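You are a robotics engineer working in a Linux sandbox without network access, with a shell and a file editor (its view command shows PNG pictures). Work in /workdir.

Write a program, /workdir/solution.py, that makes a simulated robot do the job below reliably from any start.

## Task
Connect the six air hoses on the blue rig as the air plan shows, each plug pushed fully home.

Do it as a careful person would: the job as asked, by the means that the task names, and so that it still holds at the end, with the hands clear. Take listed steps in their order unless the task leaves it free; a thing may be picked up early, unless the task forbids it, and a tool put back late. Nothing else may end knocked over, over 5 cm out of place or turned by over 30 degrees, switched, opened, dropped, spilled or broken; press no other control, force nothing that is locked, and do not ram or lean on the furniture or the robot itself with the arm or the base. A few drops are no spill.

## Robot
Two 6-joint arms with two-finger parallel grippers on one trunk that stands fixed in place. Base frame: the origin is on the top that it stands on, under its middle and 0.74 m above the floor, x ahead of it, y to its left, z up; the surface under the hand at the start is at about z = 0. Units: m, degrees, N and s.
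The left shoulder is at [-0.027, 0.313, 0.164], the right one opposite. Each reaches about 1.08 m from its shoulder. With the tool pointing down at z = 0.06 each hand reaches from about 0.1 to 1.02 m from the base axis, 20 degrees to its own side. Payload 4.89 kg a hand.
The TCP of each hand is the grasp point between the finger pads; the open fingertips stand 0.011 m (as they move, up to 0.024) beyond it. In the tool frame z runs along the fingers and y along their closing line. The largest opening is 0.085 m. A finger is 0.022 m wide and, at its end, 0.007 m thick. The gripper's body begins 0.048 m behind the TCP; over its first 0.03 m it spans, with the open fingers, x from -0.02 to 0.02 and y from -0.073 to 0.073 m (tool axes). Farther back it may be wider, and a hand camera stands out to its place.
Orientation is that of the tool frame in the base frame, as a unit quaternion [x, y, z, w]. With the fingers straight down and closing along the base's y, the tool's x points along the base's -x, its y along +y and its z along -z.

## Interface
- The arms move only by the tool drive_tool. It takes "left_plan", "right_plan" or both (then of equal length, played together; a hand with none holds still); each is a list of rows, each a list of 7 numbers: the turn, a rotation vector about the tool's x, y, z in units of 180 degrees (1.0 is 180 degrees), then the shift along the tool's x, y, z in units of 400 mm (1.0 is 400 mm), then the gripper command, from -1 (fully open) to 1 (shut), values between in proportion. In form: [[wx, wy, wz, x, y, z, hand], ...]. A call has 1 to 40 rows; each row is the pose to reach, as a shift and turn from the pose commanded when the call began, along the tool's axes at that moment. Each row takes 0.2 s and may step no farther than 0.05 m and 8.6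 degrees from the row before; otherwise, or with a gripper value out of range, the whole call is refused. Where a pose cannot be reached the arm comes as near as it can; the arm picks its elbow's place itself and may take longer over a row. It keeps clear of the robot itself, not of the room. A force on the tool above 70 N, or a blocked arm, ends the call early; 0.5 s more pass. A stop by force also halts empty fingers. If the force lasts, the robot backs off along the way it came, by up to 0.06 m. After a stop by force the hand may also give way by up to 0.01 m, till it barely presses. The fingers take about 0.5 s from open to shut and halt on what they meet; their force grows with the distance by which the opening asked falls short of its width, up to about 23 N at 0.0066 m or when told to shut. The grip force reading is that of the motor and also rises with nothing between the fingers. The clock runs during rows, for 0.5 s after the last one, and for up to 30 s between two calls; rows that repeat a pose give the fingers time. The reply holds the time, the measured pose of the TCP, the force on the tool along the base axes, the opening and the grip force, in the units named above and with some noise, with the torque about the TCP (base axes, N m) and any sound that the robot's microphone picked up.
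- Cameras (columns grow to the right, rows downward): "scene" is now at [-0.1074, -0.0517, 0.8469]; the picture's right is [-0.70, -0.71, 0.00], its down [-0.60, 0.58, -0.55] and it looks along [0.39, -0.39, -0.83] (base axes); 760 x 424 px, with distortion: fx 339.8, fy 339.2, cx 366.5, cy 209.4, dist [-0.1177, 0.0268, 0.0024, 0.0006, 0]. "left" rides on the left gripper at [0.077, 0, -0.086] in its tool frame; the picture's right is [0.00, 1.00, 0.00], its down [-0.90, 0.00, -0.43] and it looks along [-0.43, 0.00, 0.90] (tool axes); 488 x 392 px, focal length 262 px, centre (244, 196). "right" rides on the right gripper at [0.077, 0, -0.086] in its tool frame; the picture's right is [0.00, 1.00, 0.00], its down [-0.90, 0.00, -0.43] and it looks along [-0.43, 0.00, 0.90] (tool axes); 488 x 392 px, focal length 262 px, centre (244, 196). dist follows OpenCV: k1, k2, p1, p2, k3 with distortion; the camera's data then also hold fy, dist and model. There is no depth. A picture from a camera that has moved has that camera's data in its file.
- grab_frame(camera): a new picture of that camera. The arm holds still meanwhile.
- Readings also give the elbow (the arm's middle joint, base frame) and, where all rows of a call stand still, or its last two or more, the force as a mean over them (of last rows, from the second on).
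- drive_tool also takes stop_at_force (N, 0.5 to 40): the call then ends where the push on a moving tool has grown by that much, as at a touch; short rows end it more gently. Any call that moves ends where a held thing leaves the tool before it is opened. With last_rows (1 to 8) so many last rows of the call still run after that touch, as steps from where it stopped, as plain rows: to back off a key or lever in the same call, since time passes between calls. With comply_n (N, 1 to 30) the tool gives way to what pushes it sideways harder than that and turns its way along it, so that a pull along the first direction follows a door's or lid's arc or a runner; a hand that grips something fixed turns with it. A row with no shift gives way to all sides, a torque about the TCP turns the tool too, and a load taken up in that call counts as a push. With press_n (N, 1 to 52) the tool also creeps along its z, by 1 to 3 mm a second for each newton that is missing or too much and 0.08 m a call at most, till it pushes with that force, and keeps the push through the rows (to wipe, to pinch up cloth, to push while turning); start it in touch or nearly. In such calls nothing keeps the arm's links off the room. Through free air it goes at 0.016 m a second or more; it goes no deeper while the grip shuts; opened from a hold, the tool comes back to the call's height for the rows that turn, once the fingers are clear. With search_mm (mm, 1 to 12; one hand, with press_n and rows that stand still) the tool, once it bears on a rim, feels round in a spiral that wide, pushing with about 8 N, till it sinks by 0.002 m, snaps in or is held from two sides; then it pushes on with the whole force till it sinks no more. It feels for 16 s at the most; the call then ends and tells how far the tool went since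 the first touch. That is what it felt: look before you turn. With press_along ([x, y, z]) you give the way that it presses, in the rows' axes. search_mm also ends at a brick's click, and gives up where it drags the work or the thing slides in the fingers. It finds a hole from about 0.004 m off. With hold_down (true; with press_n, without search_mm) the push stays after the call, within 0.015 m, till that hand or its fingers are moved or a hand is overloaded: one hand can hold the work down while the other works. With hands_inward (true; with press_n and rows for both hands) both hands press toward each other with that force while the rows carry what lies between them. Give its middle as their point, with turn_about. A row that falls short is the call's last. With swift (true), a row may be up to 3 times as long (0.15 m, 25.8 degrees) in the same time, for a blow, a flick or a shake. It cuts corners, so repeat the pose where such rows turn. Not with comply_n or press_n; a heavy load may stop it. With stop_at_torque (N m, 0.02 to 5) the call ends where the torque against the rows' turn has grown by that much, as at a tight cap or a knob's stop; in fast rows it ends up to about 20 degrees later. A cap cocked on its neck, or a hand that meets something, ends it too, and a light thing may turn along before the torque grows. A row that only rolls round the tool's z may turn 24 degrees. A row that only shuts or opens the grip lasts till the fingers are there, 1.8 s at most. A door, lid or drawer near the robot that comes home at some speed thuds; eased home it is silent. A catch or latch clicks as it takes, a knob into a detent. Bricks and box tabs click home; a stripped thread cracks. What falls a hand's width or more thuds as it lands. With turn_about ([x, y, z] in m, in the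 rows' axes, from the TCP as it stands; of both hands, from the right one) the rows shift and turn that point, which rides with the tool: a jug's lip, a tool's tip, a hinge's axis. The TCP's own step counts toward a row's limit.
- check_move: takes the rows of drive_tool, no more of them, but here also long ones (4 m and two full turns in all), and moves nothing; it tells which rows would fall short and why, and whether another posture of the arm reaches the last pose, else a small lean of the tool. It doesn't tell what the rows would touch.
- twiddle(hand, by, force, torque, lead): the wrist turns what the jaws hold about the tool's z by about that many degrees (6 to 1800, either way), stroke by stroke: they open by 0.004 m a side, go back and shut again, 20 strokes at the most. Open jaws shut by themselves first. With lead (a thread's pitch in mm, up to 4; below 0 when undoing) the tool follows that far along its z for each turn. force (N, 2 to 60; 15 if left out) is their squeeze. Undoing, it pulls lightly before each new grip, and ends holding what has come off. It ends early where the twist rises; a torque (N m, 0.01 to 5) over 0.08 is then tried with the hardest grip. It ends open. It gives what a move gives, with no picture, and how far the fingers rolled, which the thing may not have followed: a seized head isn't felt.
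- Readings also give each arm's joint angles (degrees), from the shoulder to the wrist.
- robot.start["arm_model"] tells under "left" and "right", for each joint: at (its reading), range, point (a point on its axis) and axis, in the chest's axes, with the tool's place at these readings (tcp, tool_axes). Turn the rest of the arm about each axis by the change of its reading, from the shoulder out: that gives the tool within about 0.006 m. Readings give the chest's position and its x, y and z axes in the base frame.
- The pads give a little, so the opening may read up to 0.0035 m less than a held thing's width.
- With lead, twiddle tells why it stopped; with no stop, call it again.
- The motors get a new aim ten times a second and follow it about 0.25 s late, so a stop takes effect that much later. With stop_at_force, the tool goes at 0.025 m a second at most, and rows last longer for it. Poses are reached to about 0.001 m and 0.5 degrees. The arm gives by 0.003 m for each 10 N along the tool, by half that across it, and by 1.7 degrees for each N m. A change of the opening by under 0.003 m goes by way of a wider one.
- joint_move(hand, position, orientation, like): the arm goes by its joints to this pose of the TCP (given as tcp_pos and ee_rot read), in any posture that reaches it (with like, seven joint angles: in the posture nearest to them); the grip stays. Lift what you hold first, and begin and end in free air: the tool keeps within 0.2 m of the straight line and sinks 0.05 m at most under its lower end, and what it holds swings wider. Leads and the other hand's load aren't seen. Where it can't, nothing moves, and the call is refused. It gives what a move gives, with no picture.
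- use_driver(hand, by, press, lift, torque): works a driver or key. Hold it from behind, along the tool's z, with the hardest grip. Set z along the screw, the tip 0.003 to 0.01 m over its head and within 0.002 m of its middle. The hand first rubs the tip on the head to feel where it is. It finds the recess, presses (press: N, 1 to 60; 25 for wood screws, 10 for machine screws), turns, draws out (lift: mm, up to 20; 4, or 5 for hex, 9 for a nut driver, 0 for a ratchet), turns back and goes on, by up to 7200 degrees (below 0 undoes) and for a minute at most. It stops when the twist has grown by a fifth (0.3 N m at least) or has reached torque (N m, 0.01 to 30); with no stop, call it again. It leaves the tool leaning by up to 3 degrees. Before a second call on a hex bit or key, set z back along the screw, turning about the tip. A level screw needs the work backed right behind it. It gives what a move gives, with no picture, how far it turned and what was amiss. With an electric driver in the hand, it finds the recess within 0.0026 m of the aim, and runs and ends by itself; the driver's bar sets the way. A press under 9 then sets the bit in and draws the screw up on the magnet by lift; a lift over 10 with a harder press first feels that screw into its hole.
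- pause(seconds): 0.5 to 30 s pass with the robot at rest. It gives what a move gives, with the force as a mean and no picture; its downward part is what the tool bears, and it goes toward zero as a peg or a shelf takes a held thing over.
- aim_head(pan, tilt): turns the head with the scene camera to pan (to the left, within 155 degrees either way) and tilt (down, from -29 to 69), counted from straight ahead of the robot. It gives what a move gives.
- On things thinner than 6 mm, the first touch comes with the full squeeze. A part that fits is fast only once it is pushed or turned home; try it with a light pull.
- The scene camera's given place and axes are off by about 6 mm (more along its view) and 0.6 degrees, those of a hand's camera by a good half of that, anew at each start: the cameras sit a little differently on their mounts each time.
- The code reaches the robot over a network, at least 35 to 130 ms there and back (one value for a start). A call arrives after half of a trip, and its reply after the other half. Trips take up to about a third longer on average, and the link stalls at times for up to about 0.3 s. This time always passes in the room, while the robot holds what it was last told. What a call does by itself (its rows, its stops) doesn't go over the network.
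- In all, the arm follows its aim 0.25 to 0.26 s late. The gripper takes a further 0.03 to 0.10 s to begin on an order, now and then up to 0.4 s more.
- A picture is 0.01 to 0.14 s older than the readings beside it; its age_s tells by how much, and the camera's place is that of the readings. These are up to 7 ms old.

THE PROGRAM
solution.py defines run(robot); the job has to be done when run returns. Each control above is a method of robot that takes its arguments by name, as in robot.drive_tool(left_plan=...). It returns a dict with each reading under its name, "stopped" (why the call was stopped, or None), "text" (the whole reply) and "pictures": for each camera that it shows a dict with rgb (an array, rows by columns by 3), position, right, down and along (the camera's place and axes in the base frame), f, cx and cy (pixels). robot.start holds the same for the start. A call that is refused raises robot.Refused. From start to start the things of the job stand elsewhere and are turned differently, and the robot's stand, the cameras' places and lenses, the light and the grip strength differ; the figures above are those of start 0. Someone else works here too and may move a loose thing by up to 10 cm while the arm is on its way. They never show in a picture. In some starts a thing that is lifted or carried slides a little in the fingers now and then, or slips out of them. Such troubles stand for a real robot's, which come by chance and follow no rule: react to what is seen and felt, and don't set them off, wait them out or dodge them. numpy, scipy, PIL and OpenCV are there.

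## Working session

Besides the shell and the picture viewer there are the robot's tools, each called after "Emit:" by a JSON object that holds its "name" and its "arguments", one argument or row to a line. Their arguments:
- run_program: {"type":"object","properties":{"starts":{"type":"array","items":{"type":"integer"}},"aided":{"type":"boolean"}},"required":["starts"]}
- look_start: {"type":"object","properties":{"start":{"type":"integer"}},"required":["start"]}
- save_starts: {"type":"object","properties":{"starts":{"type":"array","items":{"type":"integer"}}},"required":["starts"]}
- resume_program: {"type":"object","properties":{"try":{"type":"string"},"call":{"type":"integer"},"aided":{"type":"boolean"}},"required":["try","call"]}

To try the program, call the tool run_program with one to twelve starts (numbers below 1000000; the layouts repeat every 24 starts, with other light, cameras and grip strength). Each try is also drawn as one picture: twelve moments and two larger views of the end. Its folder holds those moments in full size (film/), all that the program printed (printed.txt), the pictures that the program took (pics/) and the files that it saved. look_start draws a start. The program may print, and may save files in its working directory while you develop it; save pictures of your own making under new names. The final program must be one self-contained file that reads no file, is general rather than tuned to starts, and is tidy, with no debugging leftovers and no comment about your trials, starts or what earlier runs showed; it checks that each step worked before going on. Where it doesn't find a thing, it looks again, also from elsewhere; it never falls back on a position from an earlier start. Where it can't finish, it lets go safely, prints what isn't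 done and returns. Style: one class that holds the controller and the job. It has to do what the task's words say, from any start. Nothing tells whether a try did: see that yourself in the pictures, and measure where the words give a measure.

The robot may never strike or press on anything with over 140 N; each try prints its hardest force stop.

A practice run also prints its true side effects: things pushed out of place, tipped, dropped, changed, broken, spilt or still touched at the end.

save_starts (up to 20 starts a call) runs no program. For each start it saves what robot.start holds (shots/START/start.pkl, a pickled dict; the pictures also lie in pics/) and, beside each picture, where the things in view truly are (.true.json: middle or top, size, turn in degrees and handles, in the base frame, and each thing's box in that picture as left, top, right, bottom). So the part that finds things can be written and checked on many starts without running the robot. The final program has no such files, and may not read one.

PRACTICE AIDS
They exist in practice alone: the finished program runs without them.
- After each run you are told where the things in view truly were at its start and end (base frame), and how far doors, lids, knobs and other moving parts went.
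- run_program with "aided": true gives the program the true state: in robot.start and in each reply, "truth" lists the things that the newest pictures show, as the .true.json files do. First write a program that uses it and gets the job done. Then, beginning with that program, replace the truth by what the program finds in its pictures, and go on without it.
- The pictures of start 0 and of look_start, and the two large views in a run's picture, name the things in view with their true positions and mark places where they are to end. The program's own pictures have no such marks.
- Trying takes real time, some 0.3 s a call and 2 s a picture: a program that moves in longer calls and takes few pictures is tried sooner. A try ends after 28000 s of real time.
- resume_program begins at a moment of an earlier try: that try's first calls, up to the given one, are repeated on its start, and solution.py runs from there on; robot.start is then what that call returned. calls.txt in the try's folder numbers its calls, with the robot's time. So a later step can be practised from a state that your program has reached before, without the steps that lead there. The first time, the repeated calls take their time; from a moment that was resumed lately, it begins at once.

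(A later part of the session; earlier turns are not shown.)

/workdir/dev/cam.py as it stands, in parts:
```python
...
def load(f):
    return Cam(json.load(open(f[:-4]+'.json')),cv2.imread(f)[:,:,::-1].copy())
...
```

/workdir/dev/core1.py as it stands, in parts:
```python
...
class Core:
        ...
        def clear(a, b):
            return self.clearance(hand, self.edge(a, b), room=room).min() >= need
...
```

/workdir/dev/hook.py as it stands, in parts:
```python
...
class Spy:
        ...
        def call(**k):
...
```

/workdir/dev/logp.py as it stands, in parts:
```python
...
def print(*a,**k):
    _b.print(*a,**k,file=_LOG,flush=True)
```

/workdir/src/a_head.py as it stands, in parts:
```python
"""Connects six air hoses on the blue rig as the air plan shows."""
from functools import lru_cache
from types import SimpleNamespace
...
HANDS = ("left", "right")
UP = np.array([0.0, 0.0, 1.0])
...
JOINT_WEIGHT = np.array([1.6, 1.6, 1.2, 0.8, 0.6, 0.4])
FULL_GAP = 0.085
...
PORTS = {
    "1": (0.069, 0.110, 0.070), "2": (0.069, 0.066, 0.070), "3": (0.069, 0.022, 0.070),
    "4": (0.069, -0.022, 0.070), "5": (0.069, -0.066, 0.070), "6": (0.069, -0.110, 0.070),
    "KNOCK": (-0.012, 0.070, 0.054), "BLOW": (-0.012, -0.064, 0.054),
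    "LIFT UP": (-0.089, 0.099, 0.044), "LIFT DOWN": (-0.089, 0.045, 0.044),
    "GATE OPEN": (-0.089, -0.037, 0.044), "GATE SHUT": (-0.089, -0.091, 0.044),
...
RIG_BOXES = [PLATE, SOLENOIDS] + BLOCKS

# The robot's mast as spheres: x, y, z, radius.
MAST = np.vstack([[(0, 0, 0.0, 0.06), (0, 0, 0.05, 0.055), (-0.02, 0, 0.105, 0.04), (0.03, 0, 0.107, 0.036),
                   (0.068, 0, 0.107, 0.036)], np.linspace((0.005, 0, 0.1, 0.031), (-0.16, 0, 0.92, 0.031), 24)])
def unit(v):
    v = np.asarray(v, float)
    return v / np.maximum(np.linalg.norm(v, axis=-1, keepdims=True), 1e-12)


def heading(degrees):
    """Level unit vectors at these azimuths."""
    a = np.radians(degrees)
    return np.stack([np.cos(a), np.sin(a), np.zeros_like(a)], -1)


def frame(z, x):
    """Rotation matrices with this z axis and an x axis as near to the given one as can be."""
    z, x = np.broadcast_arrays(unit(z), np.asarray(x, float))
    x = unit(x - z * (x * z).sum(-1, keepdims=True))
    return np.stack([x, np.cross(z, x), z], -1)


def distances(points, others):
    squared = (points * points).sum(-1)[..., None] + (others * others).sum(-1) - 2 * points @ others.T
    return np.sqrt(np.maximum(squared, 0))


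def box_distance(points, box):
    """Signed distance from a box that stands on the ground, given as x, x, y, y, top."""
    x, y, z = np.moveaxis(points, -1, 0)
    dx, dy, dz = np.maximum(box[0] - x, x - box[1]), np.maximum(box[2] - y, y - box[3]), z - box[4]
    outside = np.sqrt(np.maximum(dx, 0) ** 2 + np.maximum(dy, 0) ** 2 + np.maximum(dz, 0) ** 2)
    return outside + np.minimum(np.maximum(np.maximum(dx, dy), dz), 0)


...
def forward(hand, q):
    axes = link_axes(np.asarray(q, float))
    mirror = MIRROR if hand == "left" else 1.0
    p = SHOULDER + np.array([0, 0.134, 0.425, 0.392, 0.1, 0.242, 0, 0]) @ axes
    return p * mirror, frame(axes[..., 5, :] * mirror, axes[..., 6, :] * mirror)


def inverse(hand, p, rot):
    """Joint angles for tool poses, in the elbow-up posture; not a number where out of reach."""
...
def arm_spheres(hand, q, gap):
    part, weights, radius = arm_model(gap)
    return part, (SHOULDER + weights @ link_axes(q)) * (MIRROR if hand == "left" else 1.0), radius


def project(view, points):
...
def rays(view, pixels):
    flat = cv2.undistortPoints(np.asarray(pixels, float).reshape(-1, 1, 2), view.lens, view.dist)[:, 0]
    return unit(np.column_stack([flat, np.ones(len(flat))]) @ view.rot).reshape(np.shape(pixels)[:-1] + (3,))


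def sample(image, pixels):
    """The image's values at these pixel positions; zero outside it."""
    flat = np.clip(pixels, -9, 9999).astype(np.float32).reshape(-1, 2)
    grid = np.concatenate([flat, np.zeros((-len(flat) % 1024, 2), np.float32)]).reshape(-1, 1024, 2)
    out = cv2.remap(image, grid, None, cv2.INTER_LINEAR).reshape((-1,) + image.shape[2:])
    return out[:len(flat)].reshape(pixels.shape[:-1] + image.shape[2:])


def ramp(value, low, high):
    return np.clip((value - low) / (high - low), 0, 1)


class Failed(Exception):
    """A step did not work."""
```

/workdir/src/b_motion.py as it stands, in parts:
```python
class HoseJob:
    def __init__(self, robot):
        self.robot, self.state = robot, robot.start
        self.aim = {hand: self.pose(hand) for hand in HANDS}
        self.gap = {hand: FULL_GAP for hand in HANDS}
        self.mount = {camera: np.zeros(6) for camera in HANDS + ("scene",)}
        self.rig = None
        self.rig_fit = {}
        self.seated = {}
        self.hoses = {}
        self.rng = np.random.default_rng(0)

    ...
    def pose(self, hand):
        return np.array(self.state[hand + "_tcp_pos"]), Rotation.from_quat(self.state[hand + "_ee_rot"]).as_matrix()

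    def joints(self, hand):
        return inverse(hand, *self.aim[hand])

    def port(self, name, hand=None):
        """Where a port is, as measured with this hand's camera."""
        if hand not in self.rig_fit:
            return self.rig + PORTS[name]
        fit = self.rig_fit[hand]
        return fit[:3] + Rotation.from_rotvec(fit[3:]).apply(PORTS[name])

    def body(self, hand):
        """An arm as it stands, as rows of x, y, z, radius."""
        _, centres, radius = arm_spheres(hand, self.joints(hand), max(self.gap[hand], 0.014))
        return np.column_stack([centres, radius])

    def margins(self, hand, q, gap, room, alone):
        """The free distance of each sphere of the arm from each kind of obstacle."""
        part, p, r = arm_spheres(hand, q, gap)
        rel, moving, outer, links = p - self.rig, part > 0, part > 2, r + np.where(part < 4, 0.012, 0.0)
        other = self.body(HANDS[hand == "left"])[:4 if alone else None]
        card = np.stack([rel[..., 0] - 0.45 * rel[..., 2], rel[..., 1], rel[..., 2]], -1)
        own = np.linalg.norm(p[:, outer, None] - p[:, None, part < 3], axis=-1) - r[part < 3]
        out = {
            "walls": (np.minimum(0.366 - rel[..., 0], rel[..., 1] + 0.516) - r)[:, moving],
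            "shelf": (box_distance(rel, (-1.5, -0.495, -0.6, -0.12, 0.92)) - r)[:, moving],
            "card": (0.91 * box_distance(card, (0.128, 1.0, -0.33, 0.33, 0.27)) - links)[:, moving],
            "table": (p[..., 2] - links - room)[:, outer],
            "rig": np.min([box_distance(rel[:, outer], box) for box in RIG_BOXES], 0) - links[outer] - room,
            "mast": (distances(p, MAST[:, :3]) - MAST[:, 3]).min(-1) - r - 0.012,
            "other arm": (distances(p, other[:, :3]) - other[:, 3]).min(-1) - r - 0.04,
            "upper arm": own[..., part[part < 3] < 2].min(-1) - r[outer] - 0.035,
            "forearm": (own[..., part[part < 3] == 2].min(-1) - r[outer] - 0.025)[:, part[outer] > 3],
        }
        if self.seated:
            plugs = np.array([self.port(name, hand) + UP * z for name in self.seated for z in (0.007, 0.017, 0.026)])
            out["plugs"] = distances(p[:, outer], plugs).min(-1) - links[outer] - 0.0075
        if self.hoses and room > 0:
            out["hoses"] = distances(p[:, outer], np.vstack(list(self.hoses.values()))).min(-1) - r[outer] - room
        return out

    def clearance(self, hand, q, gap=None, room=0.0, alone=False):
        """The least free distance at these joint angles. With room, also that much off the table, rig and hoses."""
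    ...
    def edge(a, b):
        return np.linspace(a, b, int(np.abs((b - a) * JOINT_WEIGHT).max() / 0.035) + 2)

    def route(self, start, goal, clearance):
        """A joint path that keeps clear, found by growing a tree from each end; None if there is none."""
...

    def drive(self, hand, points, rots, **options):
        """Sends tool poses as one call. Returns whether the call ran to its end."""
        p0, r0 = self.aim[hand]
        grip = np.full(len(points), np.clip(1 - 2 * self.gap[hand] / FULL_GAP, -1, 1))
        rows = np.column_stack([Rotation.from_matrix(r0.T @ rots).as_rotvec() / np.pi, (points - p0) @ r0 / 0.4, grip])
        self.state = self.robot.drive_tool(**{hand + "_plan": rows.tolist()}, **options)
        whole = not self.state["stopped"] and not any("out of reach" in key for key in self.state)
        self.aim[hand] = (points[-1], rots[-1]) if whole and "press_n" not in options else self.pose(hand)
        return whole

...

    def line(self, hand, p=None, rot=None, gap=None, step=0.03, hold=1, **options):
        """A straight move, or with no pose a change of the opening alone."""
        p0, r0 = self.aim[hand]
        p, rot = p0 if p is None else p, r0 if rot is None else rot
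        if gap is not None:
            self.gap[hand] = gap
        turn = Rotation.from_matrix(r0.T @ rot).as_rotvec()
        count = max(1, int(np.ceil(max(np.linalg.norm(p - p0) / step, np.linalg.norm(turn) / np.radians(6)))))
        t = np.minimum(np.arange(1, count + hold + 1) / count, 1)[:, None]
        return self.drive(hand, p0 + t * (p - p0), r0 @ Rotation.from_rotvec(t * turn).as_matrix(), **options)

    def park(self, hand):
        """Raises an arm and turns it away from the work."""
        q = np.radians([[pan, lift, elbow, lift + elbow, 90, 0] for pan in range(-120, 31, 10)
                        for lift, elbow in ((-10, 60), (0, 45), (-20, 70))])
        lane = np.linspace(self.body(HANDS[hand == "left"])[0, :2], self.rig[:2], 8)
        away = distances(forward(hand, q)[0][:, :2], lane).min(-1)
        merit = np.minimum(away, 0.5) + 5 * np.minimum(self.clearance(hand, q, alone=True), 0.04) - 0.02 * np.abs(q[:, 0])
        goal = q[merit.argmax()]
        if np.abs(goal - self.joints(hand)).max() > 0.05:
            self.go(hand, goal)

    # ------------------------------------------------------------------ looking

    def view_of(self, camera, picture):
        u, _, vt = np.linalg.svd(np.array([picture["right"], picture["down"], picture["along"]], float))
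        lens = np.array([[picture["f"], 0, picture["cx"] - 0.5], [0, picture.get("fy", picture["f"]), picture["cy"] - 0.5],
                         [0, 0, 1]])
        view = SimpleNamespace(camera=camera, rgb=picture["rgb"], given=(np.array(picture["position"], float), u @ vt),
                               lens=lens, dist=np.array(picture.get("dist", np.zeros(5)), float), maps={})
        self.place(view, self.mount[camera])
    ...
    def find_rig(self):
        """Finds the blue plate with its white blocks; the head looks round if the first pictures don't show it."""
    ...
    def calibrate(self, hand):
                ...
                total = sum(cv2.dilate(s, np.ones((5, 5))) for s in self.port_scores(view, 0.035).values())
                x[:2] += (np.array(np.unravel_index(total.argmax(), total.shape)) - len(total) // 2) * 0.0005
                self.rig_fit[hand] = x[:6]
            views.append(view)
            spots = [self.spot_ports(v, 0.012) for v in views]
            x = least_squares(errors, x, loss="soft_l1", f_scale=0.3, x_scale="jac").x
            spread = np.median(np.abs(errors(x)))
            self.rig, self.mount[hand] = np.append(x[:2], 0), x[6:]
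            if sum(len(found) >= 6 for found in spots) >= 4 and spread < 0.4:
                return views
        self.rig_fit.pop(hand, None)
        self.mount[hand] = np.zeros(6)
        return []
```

```bash
cd /workdir; python3 - <<'EOF'
s=open('src/b_motion.py').read()
s=s.replace('''"mast": (distances(p, MAST[:, :3]) - MAST[:, 3]).min(-1) - r - 0.012,''','''"mast": (distances(p, MAST[:, :3]) - MAST[:, 3]).min(-1) - r - np.where(part < 4, 0.03, 0.012) - room / 3,''')
s=s.replace('''.min(-1) - r - 0.04,''','''.min(-1) - r - 0.05 - room / 2,''')
s=s.replace('''        if self.seated:
            plugs''','''        if self.refused[hand]:
            out["refused"] = 0.2 * distances(q * JOINT_WEIGHT, np.array(self.refused[hand]) * JOINT_WEIGHT) - 0.025
        if self.seated:
            plugs''')
s=s.replace('''        self.seated = {}
''','''        self.refused = {hand: [] for hand in HANDS}
        self.seated = {}
''')
a=s.index('    def drive('); b=s.index('    def line(')
s=s[:a]+'''    def rows(self, hand, points, rots):
        p0, r0 = self.aim[hand]
        grip = np.full(len(points), np.clip(1 - 2 * self.gap[hand] / FULL_GAP, -1, 1))
        turns = Rotation.from_matrix(r0.T @ rots).as_rotvec() / np.pi
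        return {hand + "_plan": np.column_stack([turns, (points - p0) @ r0 / 0.4, grip]).tolist()}

    def drive(self, hand, points, rots, **options):
        """Sends tool poses as one call. Returns whether the call ran to its end."""
        self.state = self.robot.drive_tool(**self.rows(hand, points, rots), **options)
        short = re.search(r"out of reach.*?row (\\d+)", self.state["text"])
        if short:
            row = min(int(short[1]), len(points) - 1)
            self.refused[hand].append(np.nan_to_num(inverse(hand, points[row], rots[row])))
        whole = not short and not self.state["stopped"]
        self.aim[hand] = (points[-1], rots[-1]) if whole and "press_n" not in options else self.pose(hand)
        return whole

    def follow(self, hand, points, rots, speed=1.0):
        """Drives along finely spaced tool poses in rows that are as long as the speed allows."""
        keep, last = [], self.aim[hand]
        for k in range(len(points) - 1):
            turn = Rotation.from_matrix(last[1].T @ rots[k + 1]).magnitude()
            if np.linalg.norm(points[k + 1] - last[0]) > 0.04 * speed or turn > np.radians(8) * speed:
                keep.append(k)
                last = points[k], rots[k]
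        keep += [len(points) - 1] * 2
        return all(self.drive(hand, points[keep[k:k + 40]], rots[keep[k:k + 40]]) for k in range(0, len(keep), 40))

    def go(self, hand, goal, room=0.03, speed=1.0):
        """Takes the arm to these joint angles on a path that keeps clear of everything."""
        for _ in range(4):
            path = self.route(self.joints(hand), goal, lambda q: self.clearance(hand, q, room=room))
            if path is None:
                break
            steps = np.concatenate([self.edge(a, b)[1:] for a, b in zip(path, path[1:])])
            if self.follow(hand, *forward(hand, steps), speed):
                return
            if self.state["stopped"]:
                raise Failed("the %s arm was stopped: %s" % (hand, self.state["stopped"]))
        raise Failed("no free way for the %s arm" % hand)

'''+s[b:]
a=s.index('    def park('); b=s.index('    # ------------------------------------------------------------------ looking')
s=s[:a]+'''    def park(self, hand):
        """Raises an arm and turns it out of the other one's way."""
        q = np.radians([[pan, lift, elbow, lift + elbow + tilt, swing, 0] for pan in range(-120, 31, 10)
                        for lift, elbow in ((-10, 60), (0, 40), (-20, 60)) for tilt in (0, 45) for swing in (90, 130)])
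        lane = np.linspace(self.body(HANDS[hand == "left"])[0, :3], self.rig, 8) * [1, 1, 0] + UP * 0.45
        part, centres, radius = arm_spheres(hand, q, FULL_GAP)
        away = (distances(centres, lane).min(-1) - radius)[:, part > 2].min(-1)
        merit = np.minimum(away, 0.42) + 5 * np.minimum(self.clearance(hand, q, alone=True), 0.025)
        goal = q[np.argmax(merit - 0.01 * np.abs(q - np.radians([0, -10, 60, 50, 90, 0])).sum(-1))]
        if np.abs(goal - self.joints(hand)).max() > 0.05:
            self.go(hand, goal)

'''+s[b:]
open('src/b_motion.py','w').write(s)
s=open('src/a_head.py').read()
s=s.replace('from functools','import re\nfrom functools')
open('src/a_head.py','w').write(s)
EOF
cat > dev/d.py <<'EOF'
import pickle,sys,time,os,glob
os.chdir('/workdir/tmp'); exec(''.join(open(f).read() for f in sorted(glob.glob('/workdir/src/*.py')))); os.chdir('/workdir')
np.set_printoptions(precision=4, suppress=True, linewidth=200)
class R: pass
def job(s):
    r=R(); r.start=pickle.load(open(f'shots/{s%24}/start.pkl','rb')); return HoseJob(r)
def data(s):
    f=sorted(glob.glob(f'runs/01[4-7]_start{s}/data.pkl'))[-1]; d=pickle.load(open(f,'rb')); j=job(s)
    j.rig,j.rig_fit,j.mount=d['rig'],d['fit'],d['mount']
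    for v in d['views']: v.clear=v.clear.astype(np.float32)/255
    return j,d['views']
STARTS=[0,2,6,7,8,12,13,14,21]
EOF
cat > dev/p2.py <<'EOF'
exec(open('dev/d.py').read())
for s in (0,14,12,23,16,1):
    j=job(s); j.find_rig()
    j.go=lambda h,g,*a:print(s,h,np.degrees(g),forward(h,g)[0],j.clearance(h,g,alone=True))
    for h in HANDS: j.park(h)
import collections
rec=collections.defaultdict(list)
def hsv(c):
    return cv2.cvtColor(np.array(c,np.float32).reshape(-1,1,3),cv2.COLOR_RGB2HSV)[:,0]
for s in STARTS:
    j,views=data(s)
    for h in HANDS:
        W=[];T=[]
        for v in views:
            if v.camera==h:
                P=np.array([j.port(n,h)+[a,b,0] for n in PORTS for a,b in((0.003,0.014),(0.003,-0.014))]); uv=project(v,P); c=sample(v.rgb.astype(np.float32),uv)[sample(v.clear,uv)>0.9]
                c=c[c.max(1)<245]
                if len(c)>5: W.append(np.median(c/c[:,1:2],0))
                x=v.rgb[v.clear>0.9].astype(float)+1; x=x[(x.max(1)<245)&(x.max(1)>50)&(x.min(1)>0.6*x.max(1))]; T.append(np.median(x/x[:,1:2],0))
        w=np.median(W,0); print(s,h,'white',w[[0,2]],np.std(W,0)[[0,2]],'grey',np.median(T,0)[[0,2]],np.std(T,0)[[0,2]])
        for v in views:
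            if v.camera!=h: continue
            img=v.rgb.astype(np.float32)/w.astype(np.float32)
            for t in v.truth:
                if t['name'].endswith('plug') and t['tilt']>85 and t['yaw']<0:
                    a=heading(t['yaw']-90.); c=np.array(t['centre'])
                    if np.linalg.norm(c-v.pos)>0.5: continue
                    for k,d in ((t['name'].split()[0],-0.011),('brass',-0.027),('steel',0.016)):
                        uv=project(v,(c+a*d)[None])
                        if sample(v.clear,uv)[0]>0.9: rec[k].append(sample(img,uv)[0])
            for k,P in (('plate',[[-0.05,0,0.006],[0.02,0,0.006],[-0.055,0.12,0.006]]),('ring',[np.array(PORTS[n])+[0.006,0,0] for n in PORTS])):
                uv=project(v,j.rig+P); rec[k]+=list(sample(img,uv)[sample(v.clear,uv)>0.9])
for k,c in rec.items():
    x=hsv(c); x[:,0]=(x[:,0]+60)%360-60; print(k,len(c),*[np.percentile(x[:,i],[5,25,50,75,95]).round(2) for i in range(3)])
EOF
python3 dev/p2.py
```

```text
0 left [  0. -10.  60.  50.  90.   0.] [0.3865 0.286  0.5925] 0.08642307939746383
0 right [-90.   0.  40.  85.  90.   0.] [ 0.194  -0.9138  0.7889] 0.10850101581255267
14 left [  0. -10.  60.  50.  90.   0.] [0.3865 0.286  0.5925] 0.08642307939746383
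14 right [-120.  -10.   60.   50.   90.    0.] [ 0.0128 -0.7697  0.5925] 0.032497196653705304
12 left [-20. -10.  60.  50.  90.   0.] [0.4126 0.4057 0.5925] 0.08642307939746383
12 right [  0. -10.  60.  95.  90.   0.] [ 0.5283 -0.286   0.7341] 0.03365265934902911
23 left [-10. -10.  60.  50.  90.   0.] [0.4048 0.3447 0.5925] 0.0864230793974638
23 right [-30. -10.  60.  95.  90.   0.] [ 0.5326 -0.5381  0.7341] 0.03402289178611907
16 left [-30. -10.  60.  50.  90.   0.] [0.4097 0.4672 0.5925] 0.0864230793974638
16 right [-10. -20.  60.  85.  90.   0.] [ 0.4264 -0.3485  0.7632] 0.026684140778554175
1 left [  0. -10.  60.  50.  90.   0.] [0.3865 0.286  0.5925] 0.08642307939746383
1 right [-100.  -10.   60.   50.   90.    0.] [ 0.1353 -0.7648  0.5925] 0.06920229870780362
0 left white [0.9443 1.0938] [0.0025 0.0043] grey [0.9798 0.9827] [0.0038 0.0203]
0 right white [0.949  1.0939] [0.0022 0.0026] grey [0.9838 0.9864] [0.0049 0.0241]
2 left white [0.9616 1.0226] [0.0016 0.0016] grey [0.9972 0.9293] [0.0057 0.0236]
2 right white [0.9858 1.0005] [0.0019 0.0013] grey [1.0161 0.9351] [0.0057 0.0261]
6 left white [0.9845 1.0719] [0.0012 0.0046] grey [1.022  0.9632] [0.0051 0.0198]
6 right white [1.0244 1.0314] [0.0008 0.0039] grey [1.0594 0.9372] [0.0059 0.0228]
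7 left white [1.0344 0.9925] [0.0022 0.0012] grey [1.0722 0.906 ] [0.0018 0.0182]
7 right white [1.0626 0.9591] [0.0015 0.0027] grey [1.0944 0.8861] [0.0059 0.0231]
8 left white [1.0283 1.026 ] [0.0009 0.0009] grey [1.0639 0.9298] [0.0053 0.0212]
8 right white [1.0442 1.0006] [0.0012 0.0017] grey [1.0865 0.8928] [0.0062 0.0235]
12 left white [0.9953 1.0325] [0.0018 0.003 ] grey [1.0333 0.9252] [0.0044 0.0226]
12 right white [0.9724 1.0441] [0.0018 0.0025] grey [1.0133 0.9284] [0.0056 0.0224]
13 left white [1.0188 1.0129] [0.0022 0.0027] grey [1.0561 0.9308] [0.0097 0.0336]
13 right white [1.0148 1.053 ] [0.0013 0.0016] grey [1.0558 0.943 ] [0.0085 0.0288]
14 left white [0.9832 1.0144] [0.0025 0.0019] grey [1.018  0.9215] [0.0068 0.0267]
14 right white [0.9575 1.0205] [0.0029 0.0046] grey [0.9876 0.9248] [0.0051 0.0244]
21 left white [0.9691 1.0481] [0.0012 0.0037] grey [1.0106 0.9283] [0.0048 0.0206]
21 right white [1.0134 1.0226] [0.0016 0.0019] grey [1.05   0.9201] [0.0073 0.0241]
orange 113 [21.28 22.56 23.48 24.11 25.66] [0.64 0.72 0.76 0.8  0.84] [ 83.71 136.59 160.39 189.15 223.4 ]
brass 326 [33.22 39.18 40.47 41.8  47.31] [0.42 0.62 0.71 0.76 0.82] [ 80.56 105.39 138.86 165.   210.14]
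steel 299 [ 20.74  34.36  41.68  51.5  176.27] [0.01 0.03 0.04 0.06 0.1 ] [ 82.33 112.51 141.06 186.83 235.19]
plate 258 [ 70.09 215.99 216.92 217.74 224.  ] [0.01 0.37 0.49 0.53 0.57] [ 60.21  84.75 105.97 132.68 191.85]
ring 954 [219.27 220.96 222.12 223.69 226.41] [0.23 0.49 0.56 0.61 0.69] [ 85.14 116.23 134.46 158.05 192.41]
black 80 [-53.2   18.47 231.54 271.88 292.37] [0.01 0.02 0.03 0.04 0.1 ] [28.66 41.28 56.49 71.1  96.33]
green 27 [133.88 134.79 135.08 135.45 136.39] [0.45 0.5  0.52 0.56 0.59] [ 80.77  95.46 147.45 164.68 182.68]
blue 48 [219.89 220.53 220.91 221.2  221.57] [0.54 0.59 0.61 0.66 0.68] [ 92.8  133.38 147.09 159.89 185.02]
yellow 30 [45.62 46.03 46.22 46.63 46.9 ] [0.63 0.7  0.72 0.78 0.8 ] [127.93 161.6  186.88 206.79 224.62]
red 9 [-0.39  0.25  0.43  0.64  0.75] [0.61 0.63 0.69 0.71 0.72] [ 78.18 115.41 119.77 171.79 205.04]
```

```bash
cd /workdir; python3 - <<'EOF'
s=open('src/a_head.py').read()
s=s.replace('''# The robot's mast''','''# Hue in degrees and saturation, against the white of the rig's blocks.
TINTS = {"blue": (221, 0.60), "green": (135, 0.52), "yellow": (46, 0.72), "orange": (23.5, 0.76), "red": (0.5, 0.68),
         "brass": (40.5, 0.68)}
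# A plug's parts from its shoulder toward its tip: start, end, radius.
STEM, SLEEVE, CONE, STUB = (0, 0.030, 0.00375), (-0.024, 0, 0.007), (-0.032, -0.024, 0.0047), (-0.045, -0.032, 0.003)

# The robot's mast''')
open('src/a_head.py','w').write(s)
s=open('src/b_motion.py').read()
s=s.replace('''        self.rig = None
''','''        self.white = {camera: np.ones(3, np.float32) for camera in HANDS + ("scene",)}
        self.rig = None
''')
s=s.replace('''and spread < 0.4:
                return views''','''and spread < 0.4:
                self.balance(hand, views)
                return views''')
s+='''
    def balance(self, camera, views):
        """Takes the camera's white from the tops of the blocks."""
        spots = np.array([self.port(name, camera) + (0.003, side, 0) for name in PORTS for side in (-0.014, 0.014)])
        seen = np.vstack([sample(view.rgb * (view.clear[..., None] > 0.9), project(view, spots)) for view in views])
        seen = seen[(seen.max(1) < 245) & (seen.min(1) > 30)].astype(np.float32)
        if len(seen):
            self.white[camera] = np.median(seen / seen[:, 1:2], 0)
'''
open('src/b_motion.py','w').write(s)
EOF
cat > src/c_plugs.py <<'EOF'

    # ------------------------------------------------------------------ finding plugs

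    def tint(self, view, colour):
        """How much each pixel looks like this colour, from 0 to 1."""
        if colour not in view.maps:
            rgb = cv2.GaussianBlur(view.rgb.astype(np.float32), (0, 0), 0.6) / self.white[view.camera]
            hue, saturation, value = cv2.split(cv2.cvtColor(rgb, cv2.COLOR_RGB2HSV))
            if colour == "black":
                level = cv2.blur(cv2.morphologyEx(cv2.medianBlur(value, 5), cv2.MORPH_CLOSE, np.ones((35, 35))), (25, 25))
                level = np.maximum(level, 0.8 * np.median(value[view.clear > 0.5]))
                like = ramp(value / level, 0.75, 0.45) * ramp(saturation, 0.38, 0.22)
            elif colour == "steel":
                like = ramp(saturation, 0.13, 0.07)
            else:
                off = np.radians(hue - TINTS[colour][0])
                like = ramp(saturation * np.cos(off) / TINTS[colour][1], 0.3, 0.8)
                like *= ramp(saturation * np.abs(np.sin(off)), *((0.06, 0.025) if colour == "blue" else (0.16, 0.08)))
            view.maps[colour] = like.astype(np.float32)
        return view.maps[colour]

    def sleeve_votes(self, colour, views, points):
        """How well a sleeve-sized blob with brass nearby shows at each point, over all the pictures that see it."""
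        votes, weights = 0, 0.05
        for view in views:
            pixels = project(view, points)
            seen = sample(view.clear, pixels)
            if seen.max() < 0.5:
                continue
            scale = view.lens[0, 0] / np.median((points[seen > 0.5] - view.pos) @ view.rot[2])
            like = self.tint(view, colour) * view.clear
            core, wide = (cv2.GaussianBlur(like, (0, 0), scale * size) for size in (0.0035, 0.011))
            reach = 2 * int(scale * 0.02) + 1
            brass = cv2.dilate(cv2.GaussianBlur(self.tint(view, "brass"), (0, 0), scale * 0.002), np.ones((reach, reach)))
            weight = seen * min(scale / 600, 1.5) ** 2
            votes = votes + weight * sample((core - 0.7 * wide) * ramp(brass, -0.2, 0.5), pixels)
            weights = weights + weight
        return votes / weights + np.zeros(len(points))

    def plug_scores(self, colour, views, shoulder, along):
        """How well plugs at these poses fit the pictures, from 0 to 1."""
        spots = np.array([(t, u) for u in (-0.0045, 0, 0.0045, -0.0105, 0.0105) for t in (-0.020, -0.012, -0.004)]
                         + [(0.011, 0), (0.018, 0), (0.025, 0), (-0.029, -0.0015), (-0.029, 0.0015), (-0.039, 0)])
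        total, weights = 0, 0.05
        for view in views:
            across = np.cross(along, unit(shoulder - view.pos))
            points = shoulder[..., None, :] + spots[:, :1] * along[..., None, :] + spots[:, 1:] * unit(across)[..., None, :]
            pixels = project(view, points)
            like = sample(self.tint(view, colour), pixels)
            rows = like[..., :15].reshape(like.shape[:-1] + (5, 3)).mean(-1)
            fill = 0.5 * rows[..., :3].mean(-1) + 0.5 * np.minimum(rows[..., 0], rows[..., 2])
            brass = sample(self.tint(view, "brass"), pixels[..., 18:20, :]).mean(-1)
            steel = (sample(self.tint(view, "steel"), pixels[..., 15:18, :]) * (1 - 0.7 * like[..., 15:18])).mean(-1)
            score = (fill * (1 - 0.6 * rows[..., 3:].mean(-1)) * ramp(brass, -0.25, 0.7) * ramp(steel, -0.7, 0.6)
                     * ramp(like[..., 20], -2, 0.5))
            weight = sample(view.clear, pixels[..., [1, 4, 7, 16, 18], :]).min(-1) * ramp(np.linalg.norm(across, axis=-1), 0, 0.7)
            weight = weight * np.minimum(0.45 / np.linalg.norm(shoulder - view.pos, axis=-1), 1.5) ** 2
            total, weights = total + weight * score, weights + weight
        return total / weights

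    @staticmethod
    def draw_plug(sight, eye, shoulder, along, blur):
        """Which share of each line of sight meets the plug's stem, sleeve, cone and first bit of hose."""
        cosine = sight @ along
        sine = np.sqrt(np.maximum(1 - cosine ** 2, 0.02))
        offset = shoulder - eye
        aside = np.abs(sight @ np.cross(offset, along)) / sine
        place = (cosine * (sight @ offset) - offset @ along) / sine ** 2
        shares = []
        for start, end, radius in (STEM, SLEEVE, CONE, STUB):
            cap = np.abs(cosine) * np.sqrt(np.maximum(radius ** 2 - aside ** 2, 0))
            edges = (radius - aside, (place - start) * sine + cap, (end - place) * sine + cap)
            shares.append(np.prod([0.5 + 0.5 * np.tanh(edge / blur) for edge in edges], 0))
        rest = 1.0
        for k in (3, 2, 1, 0) if offset @ along > 0 else (0, 1, 2, 3):
            shares[k], rest = shares[k] * rest, rest * (1 - shares[k])
        return shares

    def fit_plug(self, colour, views, shoulder, along, prior):
        """Refines a plug's pose against the pictures; prior(shoulder, along) gives further errors to keep small."""
        for softness in (2.0, 0.9):
            patches = []
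            for view in views:
                scale = view.lens[0, 0] / max((shoulder - view.pos) @ view.rot[2], 0.05)
                ends = np.clip(project(view, shoulder + np.outer([-0.028, 0.008], along)), -999, 999).round().astype(int)
                area = cv2.line(np.zeros(view.clear.shape, np.uint8), *map(tuple, ends.tolist()), 1, int(0.024 * scale) + 2)
                v, u = np.nonzero(area * (view.clear > 0.9))
                keep = (u + v) % 2 == 0 if len(u) > 1200 else slice(None)
                u, v = u[keep], v[keep]
                if len(u) > 30:
                    patches.append((view.pos, rays(view, np.stack([u, v], -1)), softness / scale,
                                    self.tint(view, colour)[v, u], self.tint(view, "brass")[v, u]))
            base, axes = shoulder, frame(along, np.roll(along, 1) + 0.3)

            def pose(x):
                return base + x[:3] * 0.001, unit(axes @ [x[3] * 0.03, x[4] * 0.03, 1])

            def errors(x):
                out = [prior(*pose(x)), 0.02 * x]
                for eye, sight, blur, like, brass in patches:
                    _, sleeve, cone, stub = self.draw_plug(sight, eye, *pose(x), blur)
                    if colour == "yellow":
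                        out += [sleeve + stub + cone - np.maximum(like, brass)]
                    else:
                        out += [sleeve + stub - like, 0.7 * (cone - brass)]
                return np.concatenate(out)

            shoulder, along = pose(least_squares(errors, np.zeros(5), max_nfev=12, xtol=1e-2, ftol=1e-3).x)
        return shoulder, along

    def find_plugs(self, colour, views, centre, size, lying, count=6):
        """The plugs of one colour that the pictures show in a box, best first."""
        step = max(0.003, np.sqrt(size[0] * size[1]) / 110)
        axes = [c + np.arange(-s, s + 1e-6, step) for c, s in zip(centre, size)]
        points = np.stack(np.meshgrid(*axes), -1).reshape(-1, 3)
        points = points[np.min([box_distance(points - self.rig, box) for box in RIG_BOXES + [(-9, 9, -9, 9, 0)]], 0) > 0.003]
        votes = self.sleeve_votes(colour, views, points)
        if lying:
            ways = heading(np.arange(0, 360, 10))
        else:
            height = np.linspace(-0.998, 0.6, 350)
            ways = heading(137.508 * np.arange(350)) * np.sqrt(1 - height[:, None] ** 2) + UP * height[:, None]
        shifts = np.array([0.006, 0.009, 0.012, 0.015, 0.018])[:, None, None]
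        guesses = []
        for _ in range(3 * count):
            if votes.max() < 0.12:
                break
            middle = points[votes.argmax()]
            votes[np.linalg.norm(points - middle, axis=1) < 0.011] = 0
            shoulders, alongs = np.broadcast_arrays(middle + shifts * ways, ways)
            scores = self.plug_scores(colour, views, shoulders, alongs)
            k = np.unravel_index(scores.argmax(), scores.shape)
            guesses.append((scores[k], shoulders[k], alongs[k]))

        def prior(shoulder, along):
            return (shoulder[2] + along[2] * np.array([0, -0.024]) - 0.007) / (0.002 if lying else 1.0)

        plugs = []
        for score, shoulder, along in sorted(guesses, key=lambda guess: -guess[0])[:count]:
            if score > 0.15:
                shoulder, along = self.fit_plug(colour, views, shoulder, along, prior)
                score = float(self.plug_scores(colour, views, shoulder[None], along[None])[0])
                plugs.append(SimpleNamespace(colour=colour, shoulder=shoulder, along=along, score=score,
                                             middle=shoulder - 0.012 * along))
        plugs.sort(key=lambda plug: -plug.score)
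        return [plug for k, plug in enumerate(plugs) if plug.score > 0.3
                and all(np.linalg.norm(plug.middle - other.middle) > 0.011 for other in plugs[:k])]
EOF
cat > dev/p3.py <<'EOF'
exec(open('dev/d.py').read())
for s in (list(map(int,sys.argv[1:])) or STARTS):
    j,views=data(s)
    for h in HANDS: j.balance(h,[v for v in views if v.camera==h])
    T={}
    for v in views:
        for t in v.truth:
            if t['name'].endswith('plug'): T[(t['name'].split()[0],tuple(t['centre']))]=t
    t0=time.time(); line=''
    for c in ['blue','black','green','yellow','orange','red']:
        P=j.find_plugs(c,views,j.rig+[-0.07,0,0.007],(0.3,0.53,0),True)
        line+='\n   %-6s(%d)'%(c,sum(k[0]==c for k in T))
        for p in P:
            d,t=min([(np.linalg.norm(p.shoulder-0.001*p.along-k[1]),t) for k,t in T.items() if k[0]==c]+[(9,None)],key=lambda a:a[0])
            if d<0.02: line+=' [%.2f e%.1f a%.0f]'%(p.score,d*1000,(np.degrees(np.arctan2(p.along[1],p.along[0]))-t['yaw']+90+90)%180-90)
            else: line+=' [%.2f FALSE %s]'%(p.score,(p.shoulder-j.rig).round(2))
    print(s,'%.1f s'%(time.time()-t0),line)
EOF
python3 dev/p3.py
```

```text
0 13.9 s 
   blue  (2) [0.98 e0.9 a-0] [0.63 e1.8 a-1]
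   black (2) [0.77 e2.6 a-1] [0.74 e2.3 a-0] [0.45 FALSE [0.   0.18 0.  ]]
   green (2) [0.63 e1.0 a-1] [0.60 e1.4 a-0]
   yellow(2) [0.90 e2.3 a-2] [0.87 e2.4 a-2] [0.50 FALSE [-0.08 -0.28  0.  ]]
   orange(2) [0.90 e1.1 a0] [0.89 e1.7 a-1]
   red   (0) [0.96 FALSE [-0.17  0.24  0.01]] [0.94 FALSE [-0.14  0.2   0.01]]
2 10.6 s 
   blue  (2) [0.84 e1.1 a-1] [0.83 e1.2 a-1]
   black (2) [0.77 e1.8 a0] [0.76 e2.9 a-1]
   green (2) [0.74 e1.1 a1] [0.74 e1.6 a1]
   yellow(2) [0.93 e0.7 a-1] [0.92 e1.3 a-1]
   orange(2) [0.96 e0.4 a-1] [0.86 e0.6 a0]
   red   (0) [0.91 FALSE [-0.05  0.26  0.01]] [0.85 FALSE [-0.03  0.3   0.01]]
6 10.7 s 
   blue  (2) [0.70 e0.7 a1] [0.67 e1.2 a1]
   black (2) [0.66 e3.1 a-0] [0.43 e3.7 a2] [0.34 FALSE [-0.15  0.12  0.  ]] [0.31 FALSE [-0.17  0.16 -0.  ]]
   green (2) [0.86 e1.0 a-3] [0.83 e1.4 a-3]
   yellow(2) [0.98 e0.6 a-1] [0.90 e1.6 a-1]
   orange(2) [0.95 e0.8 a-0]
   red   (2) [0.90 e1.1 a-0] [0.89 e1.1 a-1]
7 11.4 s 
   blue  (2) [0.64 e1.4 a0] [0.62 e1.9 a-0]
   black (2) [0.86 e2.6 a-1] [0.80 e3.0 a-2] [0.31 FALSE [0.02 0.18 0.  ]]
   green (2) [0.64 e1.1 a-1] [0.63 e1.8 a-1]
   yellow(2) [0.95 e1.7 a-1] [0.94 e1.8 a-1]
   orange(2) [0.81 e1.1 a-0] [0.78 e0.9 a-1]
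   red   (0) [0.96 FALSE [-0.2   0.28  0.01]] [0.92 FALSE [-0.18  0.26  0.01]]
8 12.9 s 
   blue  (2) [0.94 e0.8 a1] [0.90 e1.2 a1]
   black (2) [0.63 e2.8 a-1] [0.61 e2.4 a1]
   green (2) [0.84 e0.5 a-1] [0.77 e0.7 a-1]
   yellow(2) [0.96 e0.8 a-1] [0.96 e0.7 a-1]
   orange(2) [0.92 e0.4 a-0] [0.86 e0.8 a-1]
   red   (2) [0.84 e1.2 a0] [0.83 e0.8 a-1]
12 10.1 s 
   blue  (2) [0.81 e1.4 a-2] [0.78 e2.5 a-3]
   black (2) [0.78 e1.2 a-0] [0.74 e1.9 a0] [0.33 FALSE [-0.16  0.08  0.  ]] [0.31 FALSE [-0.15  0.12 -0.  ]]
   green (2) [0.61 e2.2 a-5] [0.57 e1.8 a-5]
   yellow(2) [0.95 e4.2 a-5] [0.94 e2.7 a-2]
   orange(2) [0.98 e0.9 a-0] [0.81 e1.1 a-0]
   red   (2) [0.89 e1.0 a-0] [0.85 e0.8 a-0]
13 13.2 s 
   blue  (2) [0.85 e1.5 a0] [0.81 e1.5 a0]
   black (2) [0.47 e1.4 a-2] [0.44 e3.3 a-1] [0.40 FALSE [-0.11  0.15  0.  ]]
   green (2) [0.57 e1.7 a-3] [0.52 e1.8 a-5]
   yellow(2) [0.92 e1.2 a-1] [0.91 e1.9 a-2]
   orange(2) [0.66 e0.6 a0] [0.34 FALSE [-0.13 -0.09  0.01]] [0.31 e1.7 a1]
   red   (2) [0.75 e1.4 a-1] [0.59 e1.5 a-4]
14 11.3 s 
   blue  (2) [0.87 e1.6 a-1] [0.84 e0.7 a0]
   black (2) [0.74 e3.9 a3] [0.73 e3.1 a2] [0.30 FALSE [-0.15  0.09  0.01]]
   green (2) [0.88 e1.7 a-1] [0.88 e0.9 a-1]
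   yellow(2) [0.96 e1.3 a1] [0.96 e1.6 a2] [0.46 FALSE [0.22 0.19 0.01]]
   orange(2) [0.91 e0.7 a-0] [0.83 e0.7 a-1]
   red   (2) [0.89 e1.4 a-1] [0.88 e1.2 a-1]
21 11.2 s 
   blue  (2) [0.80 e1.1 a-0] [0.75 e0.5 a-0]
   black (2) [0.85 e2.0 a-2] [0.81 e2.2 a-1] [0.32 FALSE [0.04 0.17 0.  ]]
   green (2) [0.63 e1.2 a-0] [0.59 e1.8 a0]
   yellow(2) [0.92 e1.2 a-1] [0.88 e1.4 a-2]
   orange(2) [0.89 e0.4 a-0] [0.88 e0.5 a0]
   red   (2) [0.95 e0.7 a-1] [0.94 e0.9 a-1]
```

```bash
cd /workdir; cat > dev/p4.py <<'EOF'
exec(open('dev/d.py').read())
def overlay(j,v,c,p,half=40,z=3):
    uv=project(v,p.shoulder-0.003*p.along); x,y=uv.round().astype(int)
    if not(0<x<488 and 0<y<392): return None
    def crop(a): return cv2.resize(cv2.copyMakeBorder(a,half,half,half,half,cv2.BORDER_CONSTANT)[y:y+2*half,x:x+2*half],None,fx=z,fy=z,interpolation=cv2.INTER_CUBIC)
    im=crop(v.rgb[...,::-1]); m=crop((np.dstack([j.tint(v,'steel')*0.4*v.clear+0.5*(1-v.clear),j.tint(v,c),j.tint(v,'brass')])*255).astype(np.uint8))
    w=unit(np.cross(p.along,p.shoulder-v.pos))
    for a,b,r in (STEM,SLEEVE,CONE):
        q=project(v,[p.shoulder+t*p.along+u*w for t,u in ((a,r),(b,r),(b,-r),(a,-r))]); q=((q-[x,y]+half+0.5)*z-0.5)*16
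        cv2.polylines(m,[q.astype(np.int32)],True,(255,255,255),1,cv2.LINE_AA,4)
    return np.vstack([im,m])
if __name__=='__main__':
  tiles=[]
  for s in STARTS:
    j,views=data(s)
    for h in HANDS: j.balance(h,[v for v in views if v.camera==h])
    out=''
    for c in sys.argv[1:]:
      T={tuple(t['centre']) for v in views for t in v.truth if t['name']==c+' hose plug'}
      for k in T:
        P=j.find_plugs(c,views,np.array(k),(0.02,0.02,0),True,1)
        if P:
            p=P[0]; e=p.shoulder-0.001*p.along-k; out+=' %s %s'%(c,np.round(np.array([e@p.along,e@np.cross(UP,p.along),e[2]])*1000,1))
      if P and c==sys.argv[1]:
        vs=sorted([v for v in views if sample(v.clear,project(v,p.shoulder[None]))[0]>0.9],key=lambda v:np.linalg.norm(v.pos-p.shoulder))
        tiles+=[overlay(j,v,c,p) for v in vs[:1]]
    print(s,out)
  tiles=(tiles+[0*tiles[0]]*10)[:10]
  cv2.imwrite('tmp/m.png',np.vstack([np.hstack(tiles[:5]),np.hstack(tiles[5:])]))
EOF
python3 dev/p4.py black orange green
```

```text
0  black [ 0.7  1.5 -1.7] black [ 1.   1.5 -2.2] orange [-1.  -0.5 -0. ] orange [ 0.1 -0.7  1.6] green [0.4 0.9 0.4] green [0.1 1.3 0.6]
2  black [ 1.  -0.1 -1.5] black [ 1.5  1.  -2.4] orange [-0.2  0.5 -0.3] orange [ 0.   0.2 -0.4] green [ 0.1 -0.3  0.9] green [ 0.5 -0.6  1.4]
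6  black [ 2.2  3.  -0.1] black [ 2.3  1.6 -1.4] orange [-0.7 -0.2  0.3] green [-0.3 -0.2 -0.8] green [-0.4 -0.  -1.3]
7  black [ 1.3  0.7 -2.1] black [ 0.7  0.4 -2.9] orange [ 0.4  0.7 -0.4] orange [ 0.1  1.  -0.4] green [ 1.   0.1 -0.4] green [ 1.6 -0.5 -0.9]
8  black [ 0.8  0.9 -2.2] black [ 1.   0.8 -2.5] orange [-0.4 -0.2 -0.6] orange [-0.4 -0.1 -0.1] green [ 0.2 -0.2  0.5] green [-0.3 -0.6 -0.2]
12  black [ 1.3  0.6 -1.4] black [ 1.   0.2 -0.7] orange [-0.2 -0.8  0.1] orange [ 0.6 -1.   0.3] green [ 0.1 -1.3 -1.3] green [ 0.  -1.9 -1.1]
13  black [  6.2 -22.4  -3.1] black [ 1.4  2.9 -1. ] orange [-0.5 -0.2 -0.3] orange [-1.   0.4  1.1] green [-1.  -1.1 -0.8] green [ 0.1 -1.4 -1.2]
14  black [ 0.9  1.7 -3.5] black [ 0.2  1.5 -2.8] orange [ 0.1  0.5 -0.2] orange [-0.1  0.5 -0.5] green [ 1.5  0.1 -0.3] green [ 0.8 -0.2 -0.5]
21  black [ 0.8  0.3 -2. ] black [ 0.4  0.4 -1.9] orange [ 0.3 -0.2 -0.4] orange [ 0.4 -0.   0.1] green [0.6 1.7 0.4] green [0.6 0.9 0.7]
```

View /workdir/tmp/m.png

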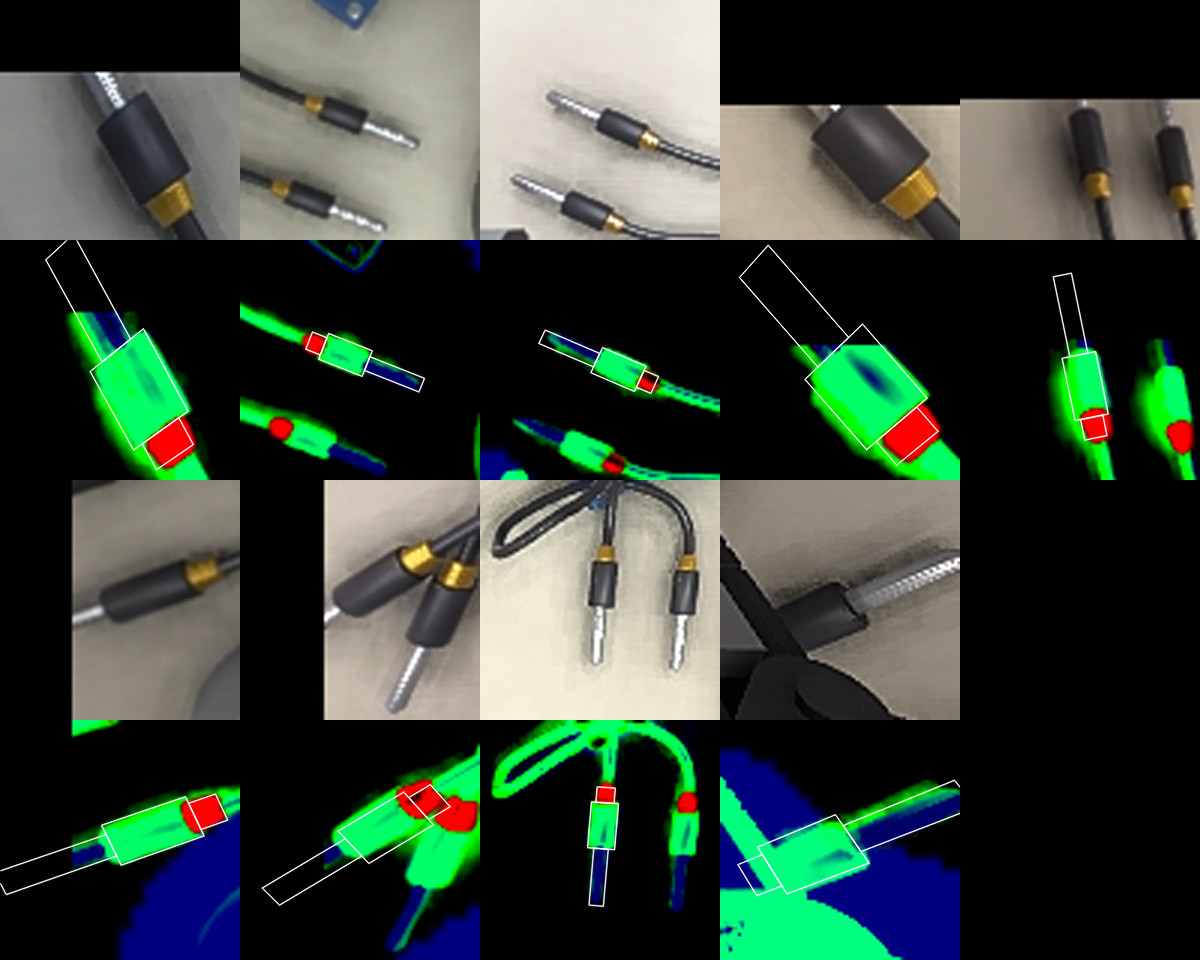

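```bash
cd /workdir; sed -i 's/like = ramp(value \/ level, 0.75, 0.45) \* ramp(saturation, 0.38, 0.22)/like = ramp(value \/ level, 0.8, 0.5) * ramp(saturation - 1.5 \/ (value + 1), 0.13, 0.06)/' src/c_plugs.py; python3 dev/p4.py black
```

```text
0  black [ 1.   0.7 -0.5] black [ 1.3  1.1 -0.9]
2  black [ 2.  -0.3  0.2] black [ 1.9  0.3 -1.8]
6  black [ 1.8  0.3 -0.1] black [ 1.9 -0.3 -0.8]
7  black [ 1.5  0.6 -1.3] black [ 0.9 -0.5 -2.5]
8  black [ 0.8 -0.1 -1. ] black [ 0.8 -0.1 -1. ]
12  black [ 1.2 -0.2 -0.9] black [ 0.8  0.2 -0.3]
13  black [ 0.2 -1.1 -0.1] black [ 2.  1. -2.]
14  black [ 0.6  0.1 -0.7] black [ 0.4  0.5 -0.2]
21  black [ 0.9 -0.4 -1.5] black [ 0.6  0.2 -0.9]
```

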